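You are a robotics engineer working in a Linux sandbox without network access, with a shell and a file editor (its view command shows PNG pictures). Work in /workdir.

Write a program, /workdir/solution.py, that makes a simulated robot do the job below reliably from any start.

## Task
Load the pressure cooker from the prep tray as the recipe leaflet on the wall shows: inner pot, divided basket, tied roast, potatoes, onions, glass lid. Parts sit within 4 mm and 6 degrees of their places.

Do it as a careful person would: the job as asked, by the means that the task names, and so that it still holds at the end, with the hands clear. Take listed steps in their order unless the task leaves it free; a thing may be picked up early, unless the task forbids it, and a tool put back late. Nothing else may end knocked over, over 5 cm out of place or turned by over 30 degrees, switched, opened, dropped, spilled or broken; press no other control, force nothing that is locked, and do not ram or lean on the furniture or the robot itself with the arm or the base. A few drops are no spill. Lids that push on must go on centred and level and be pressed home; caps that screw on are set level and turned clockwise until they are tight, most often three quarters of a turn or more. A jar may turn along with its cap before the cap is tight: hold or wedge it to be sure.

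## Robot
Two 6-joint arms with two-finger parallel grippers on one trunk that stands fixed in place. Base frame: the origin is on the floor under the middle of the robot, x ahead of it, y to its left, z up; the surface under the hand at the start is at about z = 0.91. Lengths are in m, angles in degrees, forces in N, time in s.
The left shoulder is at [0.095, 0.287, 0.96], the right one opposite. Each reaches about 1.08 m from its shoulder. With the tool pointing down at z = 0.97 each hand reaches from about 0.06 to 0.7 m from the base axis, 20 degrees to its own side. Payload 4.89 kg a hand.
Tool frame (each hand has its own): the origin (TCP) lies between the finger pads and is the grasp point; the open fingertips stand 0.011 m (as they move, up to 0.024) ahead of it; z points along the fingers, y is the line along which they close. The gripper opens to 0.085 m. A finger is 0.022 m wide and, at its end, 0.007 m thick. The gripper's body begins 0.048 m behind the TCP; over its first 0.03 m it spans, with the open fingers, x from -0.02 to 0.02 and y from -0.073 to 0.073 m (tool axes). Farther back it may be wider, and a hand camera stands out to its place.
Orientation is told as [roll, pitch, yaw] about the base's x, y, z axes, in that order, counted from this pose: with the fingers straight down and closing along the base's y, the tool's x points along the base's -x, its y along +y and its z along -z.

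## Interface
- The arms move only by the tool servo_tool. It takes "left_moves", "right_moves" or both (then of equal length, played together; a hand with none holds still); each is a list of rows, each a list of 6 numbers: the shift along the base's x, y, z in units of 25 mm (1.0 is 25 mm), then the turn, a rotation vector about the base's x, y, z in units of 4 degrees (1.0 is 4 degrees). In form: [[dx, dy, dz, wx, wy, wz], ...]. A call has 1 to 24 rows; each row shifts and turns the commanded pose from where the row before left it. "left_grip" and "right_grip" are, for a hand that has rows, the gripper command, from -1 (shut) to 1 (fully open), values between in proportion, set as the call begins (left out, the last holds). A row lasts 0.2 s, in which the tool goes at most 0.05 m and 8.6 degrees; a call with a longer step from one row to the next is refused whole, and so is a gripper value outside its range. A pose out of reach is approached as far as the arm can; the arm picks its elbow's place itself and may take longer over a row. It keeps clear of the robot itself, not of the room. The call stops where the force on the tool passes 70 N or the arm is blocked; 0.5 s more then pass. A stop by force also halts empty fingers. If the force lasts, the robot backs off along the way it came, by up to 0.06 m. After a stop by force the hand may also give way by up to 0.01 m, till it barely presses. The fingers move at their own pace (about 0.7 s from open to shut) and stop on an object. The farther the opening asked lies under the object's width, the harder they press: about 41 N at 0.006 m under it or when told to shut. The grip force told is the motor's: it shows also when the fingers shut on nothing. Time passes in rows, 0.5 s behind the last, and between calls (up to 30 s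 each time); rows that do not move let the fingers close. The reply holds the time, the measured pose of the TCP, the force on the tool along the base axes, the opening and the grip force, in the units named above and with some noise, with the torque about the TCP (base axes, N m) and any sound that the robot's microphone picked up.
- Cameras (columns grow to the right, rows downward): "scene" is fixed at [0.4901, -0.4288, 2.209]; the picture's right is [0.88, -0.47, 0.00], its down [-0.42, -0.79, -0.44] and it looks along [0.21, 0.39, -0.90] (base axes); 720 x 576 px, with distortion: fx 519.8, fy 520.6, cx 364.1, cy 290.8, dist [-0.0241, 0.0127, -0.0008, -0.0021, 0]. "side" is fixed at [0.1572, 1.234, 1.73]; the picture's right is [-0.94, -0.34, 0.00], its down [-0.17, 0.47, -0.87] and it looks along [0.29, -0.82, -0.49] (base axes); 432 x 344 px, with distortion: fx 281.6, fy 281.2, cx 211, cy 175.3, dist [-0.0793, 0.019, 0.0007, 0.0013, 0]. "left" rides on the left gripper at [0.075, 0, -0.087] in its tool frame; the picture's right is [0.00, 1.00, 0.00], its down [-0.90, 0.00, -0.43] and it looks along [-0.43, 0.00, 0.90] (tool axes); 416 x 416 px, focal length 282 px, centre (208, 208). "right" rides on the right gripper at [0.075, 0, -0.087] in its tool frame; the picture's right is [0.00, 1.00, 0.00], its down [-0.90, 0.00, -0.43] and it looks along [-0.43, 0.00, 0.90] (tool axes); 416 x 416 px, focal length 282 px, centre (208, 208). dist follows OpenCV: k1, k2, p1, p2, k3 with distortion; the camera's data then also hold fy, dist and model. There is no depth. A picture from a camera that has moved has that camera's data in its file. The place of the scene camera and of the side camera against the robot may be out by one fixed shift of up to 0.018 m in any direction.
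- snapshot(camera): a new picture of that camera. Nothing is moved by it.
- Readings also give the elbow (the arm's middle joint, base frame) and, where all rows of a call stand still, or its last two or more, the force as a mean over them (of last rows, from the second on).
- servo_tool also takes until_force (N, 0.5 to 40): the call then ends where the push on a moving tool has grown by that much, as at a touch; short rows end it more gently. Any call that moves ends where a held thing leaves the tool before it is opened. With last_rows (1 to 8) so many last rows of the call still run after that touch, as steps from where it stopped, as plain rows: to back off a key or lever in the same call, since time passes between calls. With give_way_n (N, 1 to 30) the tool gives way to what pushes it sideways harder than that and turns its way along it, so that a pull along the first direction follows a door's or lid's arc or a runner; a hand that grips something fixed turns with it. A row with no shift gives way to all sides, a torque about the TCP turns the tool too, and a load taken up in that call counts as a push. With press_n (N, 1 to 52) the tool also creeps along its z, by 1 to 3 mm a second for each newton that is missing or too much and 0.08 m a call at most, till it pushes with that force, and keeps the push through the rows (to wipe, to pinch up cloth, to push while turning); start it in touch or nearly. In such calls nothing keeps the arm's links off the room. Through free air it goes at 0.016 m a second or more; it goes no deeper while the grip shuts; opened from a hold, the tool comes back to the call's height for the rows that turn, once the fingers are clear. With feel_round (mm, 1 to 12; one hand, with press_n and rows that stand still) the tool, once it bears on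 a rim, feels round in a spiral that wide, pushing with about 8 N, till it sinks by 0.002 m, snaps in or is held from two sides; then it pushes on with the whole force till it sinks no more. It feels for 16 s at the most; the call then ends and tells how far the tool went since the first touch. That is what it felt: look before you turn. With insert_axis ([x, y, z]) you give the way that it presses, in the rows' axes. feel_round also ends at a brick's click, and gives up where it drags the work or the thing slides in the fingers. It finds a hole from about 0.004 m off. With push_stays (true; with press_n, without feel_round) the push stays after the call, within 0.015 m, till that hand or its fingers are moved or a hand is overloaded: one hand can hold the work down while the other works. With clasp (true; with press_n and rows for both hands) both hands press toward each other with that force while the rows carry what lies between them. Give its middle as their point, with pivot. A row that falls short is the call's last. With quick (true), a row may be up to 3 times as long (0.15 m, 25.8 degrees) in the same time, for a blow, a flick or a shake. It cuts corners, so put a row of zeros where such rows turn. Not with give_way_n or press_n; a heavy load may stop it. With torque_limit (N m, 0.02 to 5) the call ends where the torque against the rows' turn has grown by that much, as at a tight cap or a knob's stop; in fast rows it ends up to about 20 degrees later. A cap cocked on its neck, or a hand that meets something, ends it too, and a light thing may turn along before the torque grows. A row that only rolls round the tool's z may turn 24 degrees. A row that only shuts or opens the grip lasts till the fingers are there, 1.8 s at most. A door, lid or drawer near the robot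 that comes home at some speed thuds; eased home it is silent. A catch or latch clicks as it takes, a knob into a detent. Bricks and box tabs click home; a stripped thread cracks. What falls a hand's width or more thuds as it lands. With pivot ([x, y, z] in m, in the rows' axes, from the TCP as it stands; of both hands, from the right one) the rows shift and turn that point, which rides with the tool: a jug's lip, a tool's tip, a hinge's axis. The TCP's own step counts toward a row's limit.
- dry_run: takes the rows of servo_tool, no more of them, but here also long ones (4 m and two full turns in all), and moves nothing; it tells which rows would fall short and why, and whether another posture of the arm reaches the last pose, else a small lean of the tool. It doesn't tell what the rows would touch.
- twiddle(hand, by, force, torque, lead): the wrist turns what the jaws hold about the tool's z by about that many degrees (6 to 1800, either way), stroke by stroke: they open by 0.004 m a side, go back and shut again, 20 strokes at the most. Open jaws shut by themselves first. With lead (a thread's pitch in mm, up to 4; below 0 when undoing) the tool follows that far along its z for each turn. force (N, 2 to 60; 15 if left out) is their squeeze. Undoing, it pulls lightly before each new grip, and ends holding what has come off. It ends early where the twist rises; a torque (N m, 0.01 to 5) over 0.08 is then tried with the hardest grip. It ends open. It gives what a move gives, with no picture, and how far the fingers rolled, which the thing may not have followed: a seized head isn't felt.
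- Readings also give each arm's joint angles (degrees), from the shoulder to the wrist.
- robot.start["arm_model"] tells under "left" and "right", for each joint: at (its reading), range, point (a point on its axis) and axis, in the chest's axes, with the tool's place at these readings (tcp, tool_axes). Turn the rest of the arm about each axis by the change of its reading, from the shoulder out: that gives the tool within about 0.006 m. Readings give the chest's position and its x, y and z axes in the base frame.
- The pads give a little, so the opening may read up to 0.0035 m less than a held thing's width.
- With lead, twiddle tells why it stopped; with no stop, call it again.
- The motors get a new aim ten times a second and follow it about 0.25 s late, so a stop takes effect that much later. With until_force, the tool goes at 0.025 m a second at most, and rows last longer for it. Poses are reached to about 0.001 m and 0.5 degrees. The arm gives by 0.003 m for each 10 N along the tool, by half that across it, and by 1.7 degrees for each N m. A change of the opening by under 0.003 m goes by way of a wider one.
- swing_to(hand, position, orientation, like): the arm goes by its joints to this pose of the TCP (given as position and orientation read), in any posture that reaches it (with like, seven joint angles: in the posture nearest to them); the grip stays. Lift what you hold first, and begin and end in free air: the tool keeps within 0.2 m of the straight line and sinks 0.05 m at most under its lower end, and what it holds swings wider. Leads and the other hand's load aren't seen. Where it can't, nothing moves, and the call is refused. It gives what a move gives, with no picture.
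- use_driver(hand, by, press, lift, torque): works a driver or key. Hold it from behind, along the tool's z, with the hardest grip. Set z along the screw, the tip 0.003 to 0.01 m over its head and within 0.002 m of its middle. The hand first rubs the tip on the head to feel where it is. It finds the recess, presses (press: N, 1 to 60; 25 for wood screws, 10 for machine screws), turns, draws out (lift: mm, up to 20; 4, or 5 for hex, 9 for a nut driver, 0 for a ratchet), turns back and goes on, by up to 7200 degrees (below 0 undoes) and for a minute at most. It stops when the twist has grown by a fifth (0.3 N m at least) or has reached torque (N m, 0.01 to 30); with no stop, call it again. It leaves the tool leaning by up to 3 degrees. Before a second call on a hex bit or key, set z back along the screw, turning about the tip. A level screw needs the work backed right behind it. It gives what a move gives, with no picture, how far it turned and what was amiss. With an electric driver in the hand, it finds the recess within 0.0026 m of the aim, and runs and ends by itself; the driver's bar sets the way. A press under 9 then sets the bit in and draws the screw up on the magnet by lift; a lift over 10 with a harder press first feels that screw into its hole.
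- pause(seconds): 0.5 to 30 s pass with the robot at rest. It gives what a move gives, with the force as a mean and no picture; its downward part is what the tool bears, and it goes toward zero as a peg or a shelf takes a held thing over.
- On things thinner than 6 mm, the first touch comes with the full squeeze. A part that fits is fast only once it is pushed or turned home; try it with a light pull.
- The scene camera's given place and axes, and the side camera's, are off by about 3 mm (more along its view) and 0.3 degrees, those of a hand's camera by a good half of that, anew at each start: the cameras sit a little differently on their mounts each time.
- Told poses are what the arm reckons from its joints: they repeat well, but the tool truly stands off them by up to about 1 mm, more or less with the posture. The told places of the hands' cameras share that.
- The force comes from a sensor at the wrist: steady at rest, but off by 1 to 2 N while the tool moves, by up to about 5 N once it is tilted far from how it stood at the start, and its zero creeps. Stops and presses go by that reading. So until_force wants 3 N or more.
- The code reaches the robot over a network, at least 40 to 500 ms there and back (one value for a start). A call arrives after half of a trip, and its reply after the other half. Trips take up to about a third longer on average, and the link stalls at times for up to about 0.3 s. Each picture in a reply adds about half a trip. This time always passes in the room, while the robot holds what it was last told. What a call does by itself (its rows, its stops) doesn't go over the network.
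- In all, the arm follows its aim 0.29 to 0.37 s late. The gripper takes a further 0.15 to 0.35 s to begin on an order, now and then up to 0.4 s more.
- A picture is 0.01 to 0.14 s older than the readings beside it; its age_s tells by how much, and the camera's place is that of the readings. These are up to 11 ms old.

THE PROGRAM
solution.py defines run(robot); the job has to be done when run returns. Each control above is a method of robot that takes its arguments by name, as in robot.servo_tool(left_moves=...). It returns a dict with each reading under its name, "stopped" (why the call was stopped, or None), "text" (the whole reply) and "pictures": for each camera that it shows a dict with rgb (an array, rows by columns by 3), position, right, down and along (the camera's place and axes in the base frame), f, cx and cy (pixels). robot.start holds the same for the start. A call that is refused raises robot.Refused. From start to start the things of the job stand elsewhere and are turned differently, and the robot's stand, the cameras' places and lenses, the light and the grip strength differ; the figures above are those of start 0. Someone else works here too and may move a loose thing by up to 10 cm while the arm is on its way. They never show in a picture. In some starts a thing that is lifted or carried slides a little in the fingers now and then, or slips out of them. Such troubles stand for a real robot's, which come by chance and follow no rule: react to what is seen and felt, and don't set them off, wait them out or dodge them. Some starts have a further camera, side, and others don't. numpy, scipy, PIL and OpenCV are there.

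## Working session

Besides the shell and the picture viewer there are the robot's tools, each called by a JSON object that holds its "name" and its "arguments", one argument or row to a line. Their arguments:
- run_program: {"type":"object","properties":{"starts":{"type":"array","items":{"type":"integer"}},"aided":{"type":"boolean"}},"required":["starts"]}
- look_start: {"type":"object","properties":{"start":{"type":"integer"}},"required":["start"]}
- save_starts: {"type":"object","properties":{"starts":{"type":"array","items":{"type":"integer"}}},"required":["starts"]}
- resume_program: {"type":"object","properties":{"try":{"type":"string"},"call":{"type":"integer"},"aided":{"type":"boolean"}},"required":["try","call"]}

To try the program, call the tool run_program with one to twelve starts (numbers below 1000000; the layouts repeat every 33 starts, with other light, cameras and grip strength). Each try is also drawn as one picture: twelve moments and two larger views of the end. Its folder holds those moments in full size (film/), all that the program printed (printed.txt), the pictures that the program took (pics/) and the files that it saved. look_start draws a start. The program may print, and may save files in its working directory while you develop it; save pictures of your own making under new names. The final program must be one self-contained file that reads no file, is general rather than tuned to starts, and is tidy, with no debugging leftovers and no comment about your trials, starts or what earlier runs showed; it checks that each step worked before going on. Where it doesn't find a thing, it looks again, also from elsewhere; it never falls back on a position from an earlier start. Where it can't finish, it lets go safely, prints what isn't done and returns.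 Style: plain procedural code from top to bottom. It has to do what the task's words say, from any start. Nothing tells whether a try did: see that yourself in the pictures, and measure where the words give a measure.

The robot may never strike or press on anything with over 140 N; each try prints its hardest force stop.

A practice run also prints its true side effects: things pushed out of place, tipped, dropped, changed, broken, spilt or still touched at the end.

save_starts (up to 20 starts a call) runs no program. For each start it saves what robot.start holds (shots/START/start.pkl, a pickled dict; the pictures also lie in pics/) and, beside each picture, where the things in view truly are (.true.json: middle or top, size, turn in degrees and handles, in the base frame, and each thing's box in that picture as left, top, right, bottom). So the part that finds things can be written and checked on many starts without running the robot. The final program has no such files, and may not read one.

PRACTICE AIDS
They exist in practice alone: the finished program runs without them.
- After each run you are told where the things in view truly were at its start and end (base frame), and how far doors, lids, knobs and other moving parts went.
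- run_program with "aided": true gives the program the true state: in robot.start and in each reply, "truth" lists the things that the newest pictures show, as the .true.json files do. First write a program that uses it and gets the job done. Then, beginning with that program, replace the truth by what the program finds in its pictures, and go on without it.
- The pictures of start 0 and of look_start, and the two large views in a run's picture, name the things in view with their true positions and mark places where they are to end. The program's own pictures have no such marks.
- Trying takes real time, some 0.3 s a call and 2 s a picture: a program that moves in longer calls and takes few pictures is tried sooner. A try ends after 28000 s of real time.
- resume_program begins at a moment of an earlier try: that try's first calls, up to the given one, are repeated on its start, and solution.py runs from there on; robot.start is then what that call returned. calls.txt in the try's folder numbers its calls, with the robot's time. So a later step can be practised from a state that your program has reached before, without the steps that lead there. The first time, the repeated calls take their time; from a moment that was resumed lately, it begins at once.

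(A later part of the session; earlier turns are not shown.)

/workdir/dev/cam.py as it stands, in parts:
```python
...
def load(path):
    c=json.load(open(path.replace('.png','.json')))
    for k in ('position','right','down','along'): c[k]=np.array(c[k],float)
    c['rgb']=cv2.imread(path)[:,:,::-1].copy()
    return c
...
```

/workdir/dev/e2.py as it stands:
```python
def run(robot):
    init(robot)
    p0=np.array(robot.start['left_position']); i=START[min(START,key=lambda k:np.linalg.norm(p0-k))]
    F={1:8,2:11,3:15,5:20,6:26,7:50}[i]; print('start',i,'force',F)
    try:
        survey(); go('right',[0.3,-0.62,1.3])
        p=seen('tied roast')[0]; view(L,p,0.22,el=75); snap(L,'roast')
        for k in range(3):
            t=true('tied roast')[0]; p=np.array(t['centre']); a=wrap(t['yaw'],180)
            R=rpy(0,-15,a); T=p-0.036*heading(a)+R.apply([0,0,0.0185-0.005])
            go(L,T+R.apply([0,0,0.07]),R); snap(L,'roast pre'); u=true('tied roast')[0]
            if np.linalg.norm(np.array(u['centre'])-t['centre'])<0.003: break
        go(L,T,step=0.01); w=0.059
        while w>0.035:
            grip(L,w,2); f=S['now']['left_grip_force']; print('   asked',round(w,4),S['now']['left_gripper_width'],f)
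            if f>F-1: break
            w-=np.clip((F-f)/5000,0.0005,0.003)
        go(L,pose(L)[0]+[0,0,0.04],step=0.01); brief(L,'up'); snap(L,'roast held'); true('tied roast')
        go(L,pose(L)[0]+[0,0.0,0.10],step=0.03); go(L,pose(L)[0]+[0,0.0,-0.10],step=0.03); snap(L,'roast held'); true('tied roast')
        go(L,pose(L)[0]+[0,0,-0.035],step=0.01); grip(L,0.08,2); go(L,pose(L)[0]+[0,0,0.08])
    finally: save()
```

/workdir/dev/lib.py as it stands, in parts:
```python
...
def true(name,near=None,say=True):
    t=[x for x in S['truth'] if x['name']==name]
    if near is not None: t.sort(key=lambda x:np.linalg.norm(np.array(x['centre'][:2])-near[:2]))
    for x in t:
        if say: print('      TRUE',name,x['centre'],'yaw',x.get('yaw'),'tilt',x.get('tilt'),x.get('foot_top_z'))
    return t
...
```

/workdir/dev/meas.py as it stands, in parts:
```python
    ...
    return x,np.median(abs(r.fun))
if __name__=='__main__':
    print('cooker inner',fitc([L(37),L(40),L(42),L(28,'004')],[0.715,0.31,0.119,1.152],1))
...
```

{"name": "run_program", "arguments": {
  "starts": [1,2,3,5,6,7],
  "aided": true
}}

```text
start 1: the program ran to its end; ended at 60 s after 30 calls; force stops 0; side effects: none; picture: runs/010_start1/film.png
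truly, at the start (base frame, m): inner pot middle [0.428, 0.713, 0.992], turned -81.0 degrees; roasting basket middle [0.416, 0.45, 0.977], turned 93.0 degrees; basket divider middle [0.408, 0.224, 0.955], turned -89.0 degrees; basket divider middle [0.409, 0.179, 0.955], turned -89.0 degrees; tied roast middle [0.409, 0.106, 0.942], turned 3.0 degrees; red potato middle [0.365, 0.021, 0.935], turned -89.0 degrees; white onion middle [0.455, 0.022, 0.936], turned -89.0 degrees; red potato middle [0.459, -0.052, 0.935], turned -92.0 degrees; white onion middle [0.455, -0.279, 0.932], turned -137.0 degrees; glass lid middle [0.705, 0.656, 0.935], turned -90.0 degrees; plus key middle [0.557, 0.321, 1.068], slid to -0.0 (shut 0.0, open 0.002); prep tray middle [0.409, 0.194, 0.921], turned -89.0 degrees; minus key middle [0.56, 0.409, 1.068], slid to -0.0 (shut 0.0, open 0.002); rice paddle middle [0.568, -0.063, 0.915], turned -87.0 degrees; steam key middle [0.557, 0.329, 1.022], slid to -0.0 (shut 0.0, open 0.002); meat key middle [0.558, 0.365, 1.022], slid to -0.0 (shut 0.0, open 0.002)
truly, at the end (base frame, m): inner pot middle [0.428, 0.713, 0.992], turned -81.0 degrees; roasting basket middle [0.416, 0.45, 0.977], turned 93.0 degrees; basket divider middle [0.408, 0.224, 0.955], turned -89.0 degrees; basket divider middle [0.409, 0.179, 0.955], turned -89.0 degrees; tied roast middle [0.395, 0.104, 0.981], turned 109.0 degrees; red potato middle [0.365, 0.021, 0.935], turned -89.0 degrees; white onion middle [0.455, 0.022, 0.936], turned -89.0 degrees; red potato middle [0.459, -0.052, 0.935], turned -92.0 degrees; white onion middle [0.455, -0.279, 0.932], turned -137.0 degrees; glass lid middle [0.705, 0.656, 0.935], turned -90.0 degrees; prep tray middle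 [0.409, 0.194, 0.921], turned -89.0 degrees; rice paddle middle [0.568, -0.063, 0.915], turned -87.0 degrees; pressure lid middle [0.765, -0.005, 0.954], turned -70.0 degrees; pressure cooker middle [0.715, 0.36, 1.031], turned -92.0 degrees; pot sensor middle [0.716, 0.36, 0.994], slid to -0.0 (shut 0.0, open 0.004)
truly, parts that move: plus key slides from 0 (shut) to 2 (open) mm: -0 at the start, -0 to -0 on the way, -0 at the end; minus key slides from 0 (shut) to 2 (open) mm: -0 at the start, -0 to -0 on the way, -0 at the end; steam key slides from 0 (shut) to 2 (open) mm: -0 at the start, -0 to -0 on the way, -0 at the end; meat key slides from 0 (shut) to 2 (open) mm: -0 at the start, -0 to -0 on the way, -0 at the end; rice key slides from 0 (shut) to 2 (open) mm: -0 at the start, -0 to -0 on the way, -0 at the end; warm key slides from 0 (shut) to 2 (open) mm: -0 at the start, -0 to -0 on the way, -0 at the end; box near outer flap turns from 0 (shut) to 150 (open) degrees: 6.4 at the start, 6.4 to 6.4 on the way, 6.4 at the end; box front inner flap turns from 0 (shut) to 150 (open) degrees: -0 at the start, -0 to -0 on the way, -0 at the end
start 1 force 8
      TRUE tied roast [0.409, 0.106, 0.942] yaw 3.0 tilt 0 [0.914, 0.97]
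      TRUE tied roast [0.409, 0.106, 0.942] yaw 3.0 tilt 0 [0.914, 0.97]
   asked 0.059 0.0593 0.6
   asked 0.0575 0.0724 0.9
   asked 0.0561 0.0572 5.5
   asked 0.0556 0.0572 5.5
   asked 0.0551 0.0572 5.3
   asked 0.0546 0.0568 7.9
#23 up t 48.1 p [0.3704, 0.1031, 0.9952] o [0.0, -15.0, 3.0] err [ 0.3  0.  -0.3] F [-0.8, -0.6, -3.6] T [0.07, -0.08, 0.03] w 0.0568 8.5 []
      TRUE tied roast [0.406, 0.105, 0.968] yaw 3.0 tilt 33 [0.908, 1.028]
   STOP stopped in row 7 (left hand): the held thing left the tool; the commanded pose is now the measured one
      TRUE tied roast [0.392, 0.105, 0.982] yaw -177.0 tilt 91 [0.914, 1.05]

start 2: the program ran to its end; ended at 57 s after 31 calls; force stops 0; side effects: none; picture: runs/010_start2/film.png
truly, at the start (base frame, m): inner pot middle [0.48, 0.515, 0.992], turned -82.0 degrees; roasting basket middle [0.413, 0.142, 0.979], turned 81.0 degrees; basket divider middle [0.453, 0.009, 0.955], turned -89.0 degrees; basket divider middle [0.455, -0.036, 0.955], turned -89.0 degrees; tied roast middle [0.456, -0.109, 0.942], turned 3.0 degrees; red potato middle [0.414, -0.194, 0.935], turned -89.0 degrees; white onion middle [0.503, -0.192, 0.936], turned -89.0 degrees; red potato middle [0.533, -0.376, 0.931], turned -65.0 degrees; white onion middle [0.414, -0.266, 0.936], turned -116.0 degrees; glass lid middle [0.754, 0.456, 0.935], turned -90.0 degrees; minus key middle [0.61, 0.209, 1.068], slid to -0.0 (shut 0.0, open 0.002); plus key middle [0.607, 0.122, 1.068], slid to -0.0 (shut 0.0, open 0.002); rice key middle [0.61, 0.201, 1.022], slid to -0.0 (shut 0.0, open 0.002); meat key middle [0.608, 0.166, 1.022], slid to -0.0 (shut 0.0, open 0.002); steam key middle [0.607, 0.13, 1.022], slid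 to -0.0 (shut 0.0, open 0.002); sear key middle [0.61, 0.201, 0.993], slid to -0.0 (shut 0.0, open 0.002)
truly, at the end (base frame, m): inner pot middle [0.48, 0.515, 0.992], turned -82.0 degrees; roasting basket middle [0.413, 0.142, 0.979], turned 81.0 degrees; basket divider middle [0.453, 0.009, 0.955], turned -89.0 degrees; basket divider middle [0.454, -0.036, 0.955], turned -89.0 degrees; tied roast middle [0.433, -0.111, 0.981], turned 66.0 degrees; red potato middle [0.413, -0.194, 0.935], turned -89.0 degrees; white onion middle [0.503, -0.192, 0.936], turned -89.0 degrees; red potato middle [0.533, -0.376, 0.931], turned -65.0 degrees; white onion middle [0.414, -0.266, 0.936], turned -116.0 degrees; glass lid middle [0.754, 0.456, 0.935], turned -90.0 degrees; prep tray middle [0.454, -0.021, 0.921], turned -89.0 degrees; rice paddle middle [0.618, -0.262, 0.915], turned -87.0 degrees; steam key middle [0.607, 0.13, 1.022], slid to -0.0 (shut 0.0, open 0.002); warm key middle [0.607, 0.13, 0.993], slid to -0.0 (shut 0.0, open 0.002); start key middle [0.607, 0.14, 0.961], slid to -0.0 (shut 0.0, open 0.002); meat key middle [0.608, 0.166, 1.022], slid to -0.0 (shut 0.0, open 0.002)
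truly, parts that move: minus key slides from 0 (shut) to 2 (open) mm: -0 at the start, -0 to -0 on the way, -0 at the end; plus key slides from 0 (shut) to 2 (open) mm: -0 at the start, -0 to -0 on the way, -0 at the end; rice key slides from 0 (shut) to 2 (open) mm: -0 at the start, -0 to -0 on the way, -0 at the end; meat key slides from 0 (shut) to 2 (open) mm: -0 at the start, -0 to -0 on the way, -0 at the end; steam key slides from 0 (shut) to 2 (open) mm: -0 at the start, -0 to -0 on the way, -0 at the end; sear key slides from 0 (shut) to 2 (open) mm: -0 at the start, -0 to -0 on the way, -0 at the end; box front inner flap turns from 0 (shut) to 150 (open) degrees: -0 at the start, -0 to -0 on the way, -0 at the end; box near outer flap turns from 0 (shut) to 150 (open) degrees: 6.4 at the start, 6.4 to 6.4 on the way, 6.4 at the end
start 2 force 11
      TRUE tied roast [0.456, -0.109, 0.942] yaw 3.0 tilt 0 [0.914, 0.97]
      TRUE tied roast [0.456, -0.109, 0.942] yaw 3.0 tilt 0 [0.914, 0.97]
   asked 0.059 0.0593 0.1
   asked 0.0568 0.0585 3.7
   asked 0.0554 0.0577 5.1
   asked 0.0542 0.0573 8.4
   asked 0.0537 0.0573 8.2
   asked 0.0531 0.0573 9.8
   asked 0.0526 0.0569 10.7
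#24 up t 45.2 p [0.4163, -0.111, 0.9954] o [0.3, -14.9, 3.1] err [ 0.3 -0.3 -0.1] F [-0.9, 0.1, -2.6] T [-0.01, -0.08, -0.02] w 0.0562 9.7 []
      TRUE tied roast [0.453, -0.108, 0.966] yaw 5.0 tilt 29 [0.906, 1.026]
   STOP stopped in row 6 (left hand): the held thing left the tool; the commanded pose is now the measured one
      TRUE tied roast [0.427, -0.112, 0.995] yaw -3.0 tilt 85 [0.924, 1.065]

start 3: the program ran to its end; ended at 59 s after 31 calls; force stops 0; side effects: none; picture: runs/010_start3/film.png
truly, at the start (base frame, m): inner pot middle [0.48, 0.415, 0.992], turned -82.0 degrees; roasting basket middle [0.418, 0.085, 0.979], turned 24.0 degrees; basket divider middle [0.45, -0.063, 0.955], turned -90.0 degrees; basket divider middle [0.45, -0.108, 0.955], turned -90.0 degrees; tied roast middle [0.45, -0.181, 0.942], turned 2.0 degrees; red potato middle [0.405, -0.266, 0.935], turned -90.0 degrees; white onion middle [0.495, -0.265, 0.936], turned -90.0 degrees; red potato middle [0.524, -0.476, 0.931], turned -32.0 degrees; white onion middle [0.496, -0.333, 0.936], turned -20.0 degrees; glass lid middle [0.754, 0.356, 0.935], turned -90.0 degrees; minus key middle [0.61, 0.109, 1.068], slid to -0.0 (shut 0.0, open 0.002); plus key middle [0.607, 0.022, 1.068], slid to -0.0 (shut 0.0, open 0.002); rice key middle [0.61, 0.101, 1.022], slid to -0.0 (shut 0.0, open 0.002); meat key middle [0.608, 0.066, 1.022], slid to -0.0 (shut 0.0, open 0.002); steam key middle [0.607, 0.03, 1.022], slid to -0.0 (shut 0.0, open 0.002); sear key middle [0.61, 0.101, 0.993], slid to -0.0 (shut 0.0, open 0.002)
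truly, at the end (base frame, m): inner pot middle [0.48, 0.415, 0.992], turned -82.0 degrees; roasting basket middle [0.418, 0.085, 0.979], turned 24.0 degrees; basket divider middle [0.45, -0.063, 0.955], turned -90.0 degrees; basket divider middle [0.45, -0.108, 0.955], turned -90.0 degrees; tied roast middle [0.45, -0.181, 0.942], turned 2.0 degrees; red potato middle [0.405, -0.266, 0.935], turned -90.0 degrees; white onion middle [0.495, -0.265, 0.936], turned -90.0 degrees; red potato middle [0.524, -0.476, 0.931], turned -32.0 degrees; white onion middle [0.496, -0.333, 0.936], turned -20.0 degrees; glass lid middle [0.754, 0.356, 0.935], turned -90.0 degrees; prep tray middle [0.45, -0.093, 0.921], turned -90.0 degrees; steam key middle [0.607, 0.03, 1.022], slid to -0.0 (shut 0.0, open 0.002); warm key middle [0.607, 0.03, 0.993], slid to -0.0 (shut 0.0, open 0.002); start key middle [0.607, 0.04, 0.961], slid to -0.0 (shut 0.0, open 0.002); rice paddle middle [0.618, -0.362, 0.915], turned -87.0 degrees; meat key middle [0.608, 0.066, 1.022], slid to -0.0 (shut 0.0, open 0.002)
truly, parts that move: minus key slides from 0 (shut) to 2 (open) mm: -0 at the start, -0 to -0 on the way, -0 at the end; plus key slides from 0 (shut) to 2 (open) mm: -0 at the start, -0 to -0 on the way, -0 at the end; rice key slides from 0 (shut) to 2 (open) mm: -0 at the start, -0 to -0 on the way, -0 at the end; meat key slides from 0 (shut) to 2 (open) mm: -0 at the start, -0 to -0 on the way, -0 at the end; steam key slides from 0 (shut) to 2 (open) mm: -0 at the start, -0 to -0 on the way, -0 at the end; sear key slides from 0 (shut) to 2 (open) mm: -0 at the start, -0 to -0 on the way, -0 at the end; box front inner flap turns from 0 (shut) to 150 (open) degrees: -0 at the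 start, -0 to -0 on the way, -0 at the end; box near outer flap turns from 0 (shut) to 150 (open) degrees: 6.4 at the start, 6.4 to 6.4 on the way, 6.4 at the end
start 3 force 15
      TRUE tied roast [0.45, -0.181, 0.942] yaw 2.0 tilt 0 [0.914, 0.97]
      TRUE tied roast [0.45, -0.181, 0.942] yaw 2.0 tilt 0 [0.914, 0.97]
   asked 0.059 0.0592 0.2
   asked 0.056 0.0576 5.7
   asked 0.0542 0.0568 8.6
   asked 0.0529 0.0564 13.4
   asked 0.0524 0.0564 12.7
   asked 0.0519 0.056 16.3
#24 up t 47.7 p [0.4099, -0.183, 0.9949] o [0.1, -15.1, 2.1] err [ 0.  -0.5 -0.9] F [1.0, -0.2, -4.2] T [0.01, 0.27, 0.0] w 0.056 16.1 []
      TRUE tied roast [0.451, -0.181, 0.982] yaw 2.0 tilt 0 [0.953, 1.01]
      TRUE tied roast [0.451, -0.181, 0.982] yaw 2.0 tilt 1 [0.953, 1.01]

start 5: the program ran to its end; ended at 50 s after 29 calls; force stops 0; side effects: none; picture: runs/010_start5/film.png
truly, at the start (base frame, m): inner pot middle [0.48, 0.715, 0.992], turned -82.0 degrees; roasting basket middle [0.465, 0.345, 0.979], turned -90.0 degrees; basket divider middle [0.465, 0.205, 0.955], turned -90.0 degrees; basket divider middle [0.465, 0.16, 0.955], turned -90.0 degrees; tied roast middle [0.465, 0.087, 0.942], turned 2.0 degrees; red potato middle [0.42, 0.003, 0.935], turned -90.0 degrees; white onion middle [0.51, 0.003, 0.936], turned -90.0 degrees; red potato middle [0.453, -0.185, 0.931], turned 40.0 degrees; white onion middle [0.458, -0.077, 0.936], turned -81.0 degrees; glass lid middle [0.755, 0.656, 0.935], turned -90.0 degrees; minus key middle [0.61, 0.409, 1.068], slid to -0.0 (shut 0.0, open 0.002); plus key middle [0.607, 0.321, 1.068], slid to -0.0 (shut 0.0, open 0.002); meat key middle [0.608, 0.365, 1.022], slid to -0.0 (shut 0.0,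 open 0.002); rice key middle [0.61, 0.401, 1.022], slid to -0.0 (shut 0.0, open 0.002); steam key middle [0.607, 0.329, 1.022], slid to -0.0 (shut 0.0, open 0.002); slow key middle [0.608, 0.365, 0.993], slid to -0.0 (shut 0.0, open 0.002)
truly, at the end (base frame, m): inner pot middle [0.48, 0.715, 0.992], turned -82.0 degrees; roasting basket middle [0.465, 0.345, 0.979], turned -90.0 degrees; basket divider middle [0.465, 0.205, 0.955], turned -90.0 degrees; basket divider middle [0.465, 0.16, 0.955], turned -90.0 degrees; tied roast middle [0.465, 0.087, 0.942], turned 1.0 degrees; red potato middle [0.42, 0.003, 0.935], turned -90.0 degrees; white onion middle [0.51, 0.003, 0.936], turned -90.0 degrees; red potato middle [0.453, -0.185, 0.931], turned 40.0 degrees; white onion middle [0.458, -0.077, 0.936], turned -81.0 degrees; glass lid middle [0.755, 0.656, 0.935], turned -90.0 degrees; prep tray middle [0.465, 0.175, 0.921], turned -90.0 degrees; rice paddle middle [0.618, -0.063, 0.915], turned -87.0 degrees; start key middle [0.607, 0.339, 0.961], slid to -0.0 (shut 0.0, open 0.002); cancel key middle [0.609, 0.391, 0.961], slid to -0.0 (shut 0.0, open 0.002); pressure lid middle [0.815, -0.005, 0.954], turned -70.0 degrees; pressure cooker middle [0.765, 0.36, 1.031], turned -92.0 degrees
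truly, parts that move: minus key slides from 0 (shut) to 2 (open) mm: -0 at the start, -0 to -0 on the way, -0 at the end; plus key slides from 0 (shut) to 2 (open) mm: -0 at the start, -0 to -0 on the way, -0 at the end; meat key slides from 0 (shut) to 2 (open) mm: -0 at the start, -0 to -0 on the way, -0 at the end; rice key slides from 0 (shut) to 2 (open) mm: -0 at the start, -0 to -0 on the way, -0 at the end; steam key slides from 0 (shut) to 2 (open) mm: -0 at the start, -0 to -0 on the way, -0 at the end; slow key slides from 0 (shut) to 2 (open) mm: -0 at the start, -0 to -0 on the way, -0 at the end; sear key slides from 0 (shut) to 2 (open) mm: -0 at the start, -0 to -0 on the way, -0 at the end; warm key slides from 0 (shut) to 2 (open) mm: -0 at the start, -0 to -0 on the way, -0 at the end
start 5 force 20
      TRUE tied roast [0.465, 0.087, 0.942] yaw 2.0 tilt 0 [0.914, 0.97]
      TRUE tied roast [0.465, 0.087, 0.942] yaw 2.0 tilt 0 [0.914, 0.97]
   asked 0.059 0.0592 0.0
   asked 0.056 0.0571 5.2
   asked 0.053 0.0558 16.6
   asked 0.0524 0.0558 16.5
   asked 0.0517 0.0558 21.6
#22 up t 39.9 p [0.4258, 0.0856, 0.9944] o [0.1, -14.8, 1.9] err [ 0.6  0.3 -0.8] F [0.5, 0.0, -3.6] T [-0.03, 0.19, -0.03] w 0.0551 21.3 []
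      TRUE tied roast [0.466, 0.087, 0.981] yaw 2.0 tilt 0 [0.953, 1.01]
      TRUE tied roast [0.466, 0.087, 0.981] yaw 2.0 tilt 0 [0.953, 1.01]

start 6: the program ran to its end; ended at 49 s after 29 calls; force stops 0; side effects: none; picture: runs/010_start6/film.png
truly, at the start (base frame, m): inner pot middle [0.589, 0.668, 0.992], turned -88.0 degrees; roasting basket middle [0.554, 0.394, 0.977], turned -5.0 degrees; basket divider middle [0.556, 0.144, 0.955], turned -91.0 degrees; basket divider middle [0.555, 0.099, 0.955], turned -91.0 degrees; tied roast middle [0.554, 0.026, 0.942], turned 1.0 degrees; red potato middle [0.508, -0.057, 0.935], turned -91.0 degrees; white onion middle [0.598, -0.058, 0.936], turned -91.0 degrees; red potato middle [0.601, -0.276, 0.931], turned -3.0 degrees; white onion middle [0.598, -0.126, 0.936], turned -21.0 degrees; glass lid middle [0.854, 0.606, 0.935], turned -90.0 degrees; minus key middle [0.71, 0.359, 1.068], slid to -0.0 (shut 0.0, open 0.002); plus key middle [0.707, 0.272, 1.068], slid to -0.0 (shut 0.0, open 0.002); meat key middle [0.708, 0.316, 1.022], slid to -0.0 (shut 0.0, open 0.002); rice key middle [0.71, 0.351, 1.022], slid to -0.0 (shut 0.0, open 0.002); steam key middle [0.707, 0.28, 1.022], slid to -0.0 (shut 0.0, open 0.002); slow key middle [0.708, 0.316, 0.993], slid to -0.0 (shut 0.0, open 0.002)
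truly, at the end (base frame, m): inner pot middle [0.589, 0.668, 0.992], turned -88.0 degrees; roasting basket middle [0.554, 0.394, 0.977], turned -5.0 degrees; basket divider middle [0.556, 0.144, 0.955], turned -91.0 degrees; basket divider middle [0.555, 0.099, 0.955], turned -91.0 degrees; tied roast middle [0.554, 0.026, 0.942], turned 2.0 degrees; red potato middle [0.508, -0.057, 0.935], turned -91.0 degrees; white onion middle [0.598, -0.058, 0.936], turned -91.0 degrees; red potato middle [0.601, -0.276, 0.931], turned -3.0 degrees; white onion middle [0.598, -0.126, 0.936], turned -21.0 degrees; glass lid middle [0.854, 0.606, 0.935], turned -90.0 degrees; prep tray middle [0.555, 0.114, 0.921], turned -91.0 degrees; rice paddle middle [0.718, -0.112, 0.915], turned -87.0 degrees; start key middle [0.707, 0.29, 0.961], slid to -0.0 (shut 0.0, open 0.002); steam valve middle [0.842, -0.082, 0.934], turned to 0.0 degrees (shut 0.0, open 60.0); cancel key middle [0.709, 0.341, 0.961], slid to -0.0 (shut 0.0, open 0.002); pressure lid middle [0.915, -0.055, 0.954], turned -70.0 degrees
truly, parts that move: minus key slides from 0 (shut) to 2 (open) mm: -0 at the start, -0 to -0 on the way, -0 at the end; plus key slides from 0 (shut) to 2 (open) mm: -0 at the start, -0 to -0 on the way, -0 at the end; meat key slides from 0 (shut) to 2 (open) mm: -0 at the start, -0 to -0 on the way, -0 at the end; rice key slides from 0 (shut) to 2 (open) mm: -0 at the start, -0 to -0 on the way, -0 at the end; steam key slides from 0 (shut) to 2 (open) mm: -0 at the start, -0 to -0 on the way, -0 at the end; slow key slides from 0 (shut) to 2 (open) mm: -0 at the start, -0 to -0 on the way, -0 at the end; warm key slides from 0 (shut) to 2 (open) mm: -0 at the start, -0 to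 -0 on the way, -0 at the end; start key slides from 0 (shut) to 2 (open) mm: -0 at the start, -0 to -0 on the way, -0 at the end
start 6 force 26
      TRUE tied roast [0.554, 0.026, 0.942] yaw 1.0 tilt 0 [0.914, 0.97]
      TRUE tied roast [0.554, 0.026, 0.942] yaw 1.0 tilt 0 [0.914, 0.97]
   asked 0.059 0.0592 0.0
   asked 0.056 0.0576 4.4
   asked 0.053 0.0564 12.4
   asked 0.0503 0.056 16.5
   asked 0.0484 0.0552 27.1
#22 up t 39.9 p [0.5148, 0.0256, 0.9951] o [0.2, -14.9, 1.0] err [-0.1  0.   0. ] F [0.1, 0.5, -4.2] T [-0.08, 0.14, -0.03] w 0.0552 27.0 []
      TRUE tied roast [0.554, 0.026, 0.982] yaw 1.0 tilt 0 [0.954, 1.01]
      TRUE tied roast [0.554, 0.026, 0.982] yaw 1.0 tilt 0 [0.953, 1.01]

start 7: the program ran to its end; ended at 55 s after 32 calls; force stops 0; side effects: roast joint broken; picture: runs/010_start7/film.png
truly, at the start (base frame, m): inner pot middle [0.478, 0.498, 0.992], turned -80.0 degrees; roasting basket middle [0.464, 0.214, 0.979], turned 20.0 degrees; basket divider middle [0.465, 0.005, 0.955], turned -90.0 degrees; basket divider middle [0.465, -0.04, 0.955], turned -90.0 degrees; tied roast middle [0.465, -0.113, 0.942], turned 2.0 degrees; red potato middle [0.42, -0.197, 0.935], turned -90.0 degrees; white onion middle [0.51, -0.197, 0.936], turned -90.0 degrees; red potato middle [0.432, -0.369, 0.931], turned 73.0 degrees; white onion middle [0.53, -0.267, 0.936], turned -115.0 degrees; glass lid middle [0.754, 0.456, 0.935], turned -90.0 degrees; minus key middle [0.61, 0.209, 1.068], slid to -0.0 (shut 0.0, open 0.002); plus key middle [0.607, 0.121, 1.068], slid to -0.0 (shut 0.0, open 0.002); rice key middle [0.61, 0.201, 1.022], slid to -0.0 (shut 0.0, open 0.002); meat key middle [0.608, 0.165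, 1.022], slid to -0.0 (shut 0.0, open 0.002); steam key middle [0.607, 0.129, 1.022], slid to -0.0 (shut 0.0, open 0.002); sear key middle [0.61, 0.201, 0.993], slid to -0.0 (shut 0.0, open 0.002)
truly, at the end (base frame, m): inner pot middle [0.478, 0.498, 0.992], turned -80.0 degrees; roasting basket middle [0.464, 0.214, 0.979], turned 20.0 degrees; basket divider middle [0.465, 0.005, 0.955], turned -90.0 degrees; basket divider middle [0.465, -0.04, 0.955], turned -90.0 degrees; tied roast middle [0.466, -0.113, 0.942], turned 2.0 degrees; red potato middle [0.42, -0.197, 0.935], turned -90.0 degrees; white onion middle [0.51, -0.197, 0.936], turned -90.0 degrees; red potato middle [0.432, -0.369, 0.931], turned 73.0 degrees; white onion middle [0.53, -0.267, 0.936], turned -115.0 degrees; glass lid middle [0.754, 0.456, 0.935], turned -90.0 degrees; prep tray middle [0.465, -0.025, 0.921], turned -90.0 degrees; rice paddle middle [0.618, -0.263, 0.915], turned -87.0 degrees; steam key middle [0.607, 0.129, 1.022], slid to -0.0 (shut 0.0, open 0.002); warm key middle [0.607, 0.129, 0.993], slid to -0.0 (shut 0.0, open 0.002); start key middle [0.607, 0.139, 0.961], slid to -0.0 (shut 0.0, open 0.002); meat key middle [0.608, 0.165, 1.022], slid to -0.0 (shut 0.0, open 0.002)
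truly, parts that move: minus key slides from 0 (shut) to 2 (open) mm: -0 at the start, -0 to -0 on the way, -0 at the end; plus key slides from 0 (shut) to 2 (open) mm: -0 at the start, -0 to -0 on the way, -0 at the end; rice key slides from 0 (shut) to 2 (open) mm: -0 at the start, -0 to -0 on the way, -0 at the end; meat key slides from 0 (shut) to 2 (open) mm: -0 at the start, -0 to -0 on the way, -0 at the end; steam key slides from 0 (shut) to 2 (open) mm: -0 at the start, -0 to -0 on the way, -0 at the end; sear key slides from 0 (shut) to 2 (open) mm: -0 at the start, -0 to -0 on the way, -0 at the end; box front inner flap turns from 0 (shut) to 150 (open) degrees: -0 at the start, -0 to -0 on the way, -0 at the end; box near outer flap turns from 0 (shut) to 150 (open) degrees: 6.4 at the start, 6.4 to 6.4 on the way, 6.4 at the end
start 7 force 50
      TRUE tied roast [0.465, -0.113, 0.942] yaw 2.0 tilt 0 [0.914, 0.97]
      TRUE tied roast [0.465, -0.113, 0.942] yaw 2.0 tilt 0 [0.914, 0.97]
   asked 0.059 0.0592 0.4
   asked 0.056 0.0577 4.7
   asked 0.053 0.0563 12.8
   asked 0.05 0.0556 22.8
   asked 0.047 0.0532 24.4
   asked 0.044 0.0511 30.6
   asked 0.041 0.0497 33.4
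   asked 0.038 0.0497 33.2
#25 up t 45.9 p [0.426, -0.1142, 0.9944] o [0.0, -15.0, 1.9] err [ 0.4  0.5 -1.7] F [-1.7, 0.7, -3.0] T [-0.11, -0.09, 0.0] w 0.0497 32.9 []
      TRUE tied roast [0.466, -0.113, 0.98] yaw 2.0 tilt 0 [0.952, 1.009]
      TRUE tied roast [0.466, -0.113, 0.98] yaw 2.0 tilt 0 [0.952, 1.008]
```

```bash
cd /workdir; cat > dev/lm.py <<'E'
import sys,pickle,cv2,numpy as np,glob
def logs(run): 
    out=[]
    for f in sorted(glob.glob(f'/workdir/runs/{run}*/log.pkl')):
        for e in pickle.load(open(f,'rb')):
            e['run']=f.split('/')[-2]; c=e['pic']
            for k in ('position','right','down','along'): c[k]=np.array(c[k],float)
            out.append(e)
    return out
def mont(ims,cols,sc=1,out='/workdir/view/a.png',labels=None,flip=True):
    r=[]
    for i,im in enumerate(ims):
        im=np.ascontiguousarray(im[::-1,::-1,::-1] if flip else im[:,:,::-1]); im=cv2.resize(im,None,fx=sc,fy=sc,interpolation=cv2.INTER_CUBIC if sc>1 else cv2.INTER_AREA)
        if labels: cv2.putText(im,labels[i],(3,im.shape[0]-5),0,0.45,(0,255,255),1)
        r.append(im)
    H=max(i.shape[0] for i in r); W=max(i.shape[1] for i in r)
    r=[np.pad(i,((0,H-i.shape[0]),(0,W-i.shape[1]),(0,0))) for i in r]
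    while len(r)%cols: r.append(r[0]*0)
    cv2.imwrite(out,np.vstack([np.hstack(r[i:i+cols]) for i in range(0,len(r),cols)]))
if __name__=='__main__':
    E=logs(sys.argv[1]); sc=float(sys.argv[2]); cols=int(sys.argv[3]); keys=sys.argv[4:]
    E=[e for e in E if e['tag'] in keys or str(e['call']) in keys]
    mont([e['pic']['rgb'] for e in E],cols,sc,labels=[f"{e['run'][9:]} {e['call']} {e['tag']}" for e in E])
E
python3 - <<'E'
import sys; sys.path.insert(0,'/workdir/dev')
from lm import *
E=logs('009'); print([(e['call'],e['tag']) for e in E]); print({k:v for k,v in E[0]['pic'].items() if k!='rgb'})
import json
for i in range(33):
    s={}
    for f in glob.glob(f'/workdir/shots/{i}/pics/*.true.json'):
        for t in json.load(open(f))['things']:
            if t['name'] in('red potato','white onion') and t.get('tilt'): s[tuple(t['centre'])]=(t['name'],t['tilt'],t['foot_top_z'])
    if s: print(i,s)
E
python3 dev/lm.py 009 0.8 6 cooker pot 'pot pre' 'pot shut' 'pot over' 'pot over R' 'pot in' 'pot placed' basket 'basket pre' 'basket shut' 'basket over' 'basket placed' 'basket open' 66 68
```

```text
[(2, 'survey'), (4, 'survey'), (6, 'survey'), (8, 'survey'), (10, 'survey'), (12, 'cooker'), (14, 'pot'), (17, 'pot pre'), (20, 'pot shut'), (22, 'pot held'), (25, 'pot held'), (28, 'pot over'), (31, 'pot over R'), (35, 'pot in'), (38, 'pot open'), (40, 'pot open'), (42, 'pot open'), (44, 'pot open'), (48, 'pot placed'), (50, 'basket'), (53, 'basket pre'), (56, 'basket shut'), (58, 'basket held'), (61, 'basket held'), (63, 'basket over'), (66, 'basket in'), (68, 'basket in'), (71, 'basket open'), (76, 'basket placed'), (80, 'divider'), (83, 'divider pre'), (86, 'divider shut'), (88, 'divider held'), (90, 'divider held'), (93, 'divider over'), (95, 'divider in'), (103, 'divider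 placed'), (107, 'divider'), (110, 'divider pre'), (113, 'divider shut'), (115, 'divider held'), (117, 'divider held'), (120, 'divider over'), (122, 'divider in'), (130, 'divider placed'), (134, 'roast'), (136, 'roast pre'), (139, 'roast shut'), (141, 'roast held'), (143, 'roast held'), (147, 'roast over'), (149, 'roast in'), (157, 'roast placed'), (161, 'veg'), (164, 'veg pre'), (167, 'veg shut'), (169, 'veg held'), (175, 'veg in'), (182, 'veg placed'), (186, 'veg'), (189, 'veg pre'), (192, 'veg shut'), (194, 'veg held'), (199, 'veg in'), (206, 'veg placed'), (210, 'veg'), (213, 'veg pre'), (216, 'veg shut'), (218, 'veg held'), (223, 'veg in'), (230, 'veg placed'), (235, 'veg'), (238, 'veg pre')]
{'position': array([ 0.3551, -0.15  ,  1.4864]), 'right': array([ 7.0e-04,  1.0e+00, -1.6e-03]), 'down': array([0.9028, 0.    , 0.4301]), 'along': array([ 0.4301, -0.0018, -0.9028]), 'f': 282.4, 'cx': 208.0, 'cy': 208.0, 'age_s': 0.041}
4 {(0.34, -0.099, 0.932): ('red potato', 10, [0.907, 0.958])}
13 {(0.387, -0.117, 0.932): ('red potato', 126, [0.897, 0.967])}
21 {(0.469, -0.426, 0.931): ('red potato', 150, [0.898, 0.965])}
27 {(0.363, -0.046, 0.931): ('red potato', 70, [0.896, 0.967])}
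28 {(0.349, -0.021, 0.936): ('red potato', 6, [0.912, 0.96])}
29 {(0.494, 0.098, 0.935): ('red potato', 2, [0.913, 0.957])}
32 {(0.403, -0.153, 0.931): ('red potato', 92, [0.901, 0.961])}
```

View /workdir/view/a.png

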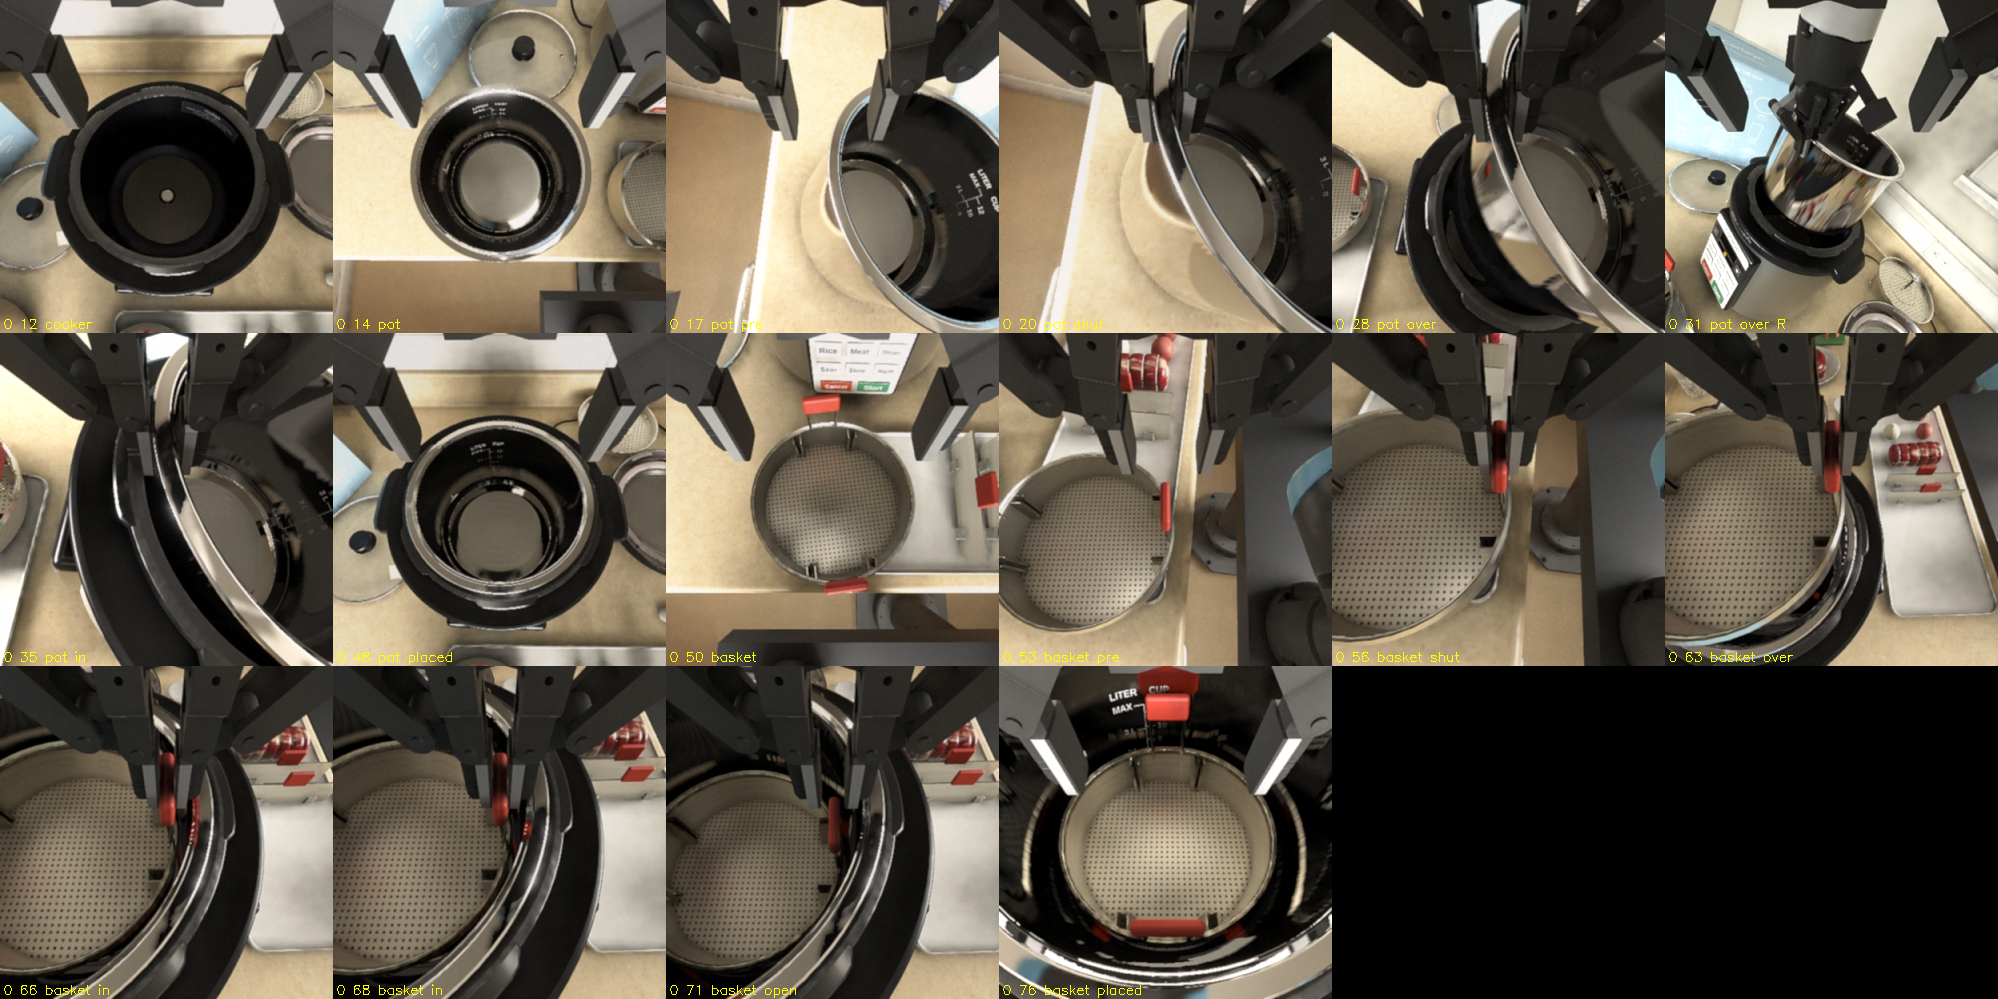

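```bash
cd /workdir; python3 dev/lm.py 009 0.8 6 80 83 86 93 95 103 120 130 134 136 139 147 149 157 161 164 169 175 182 206 210 213 223 230
```

```text
(no output)
```

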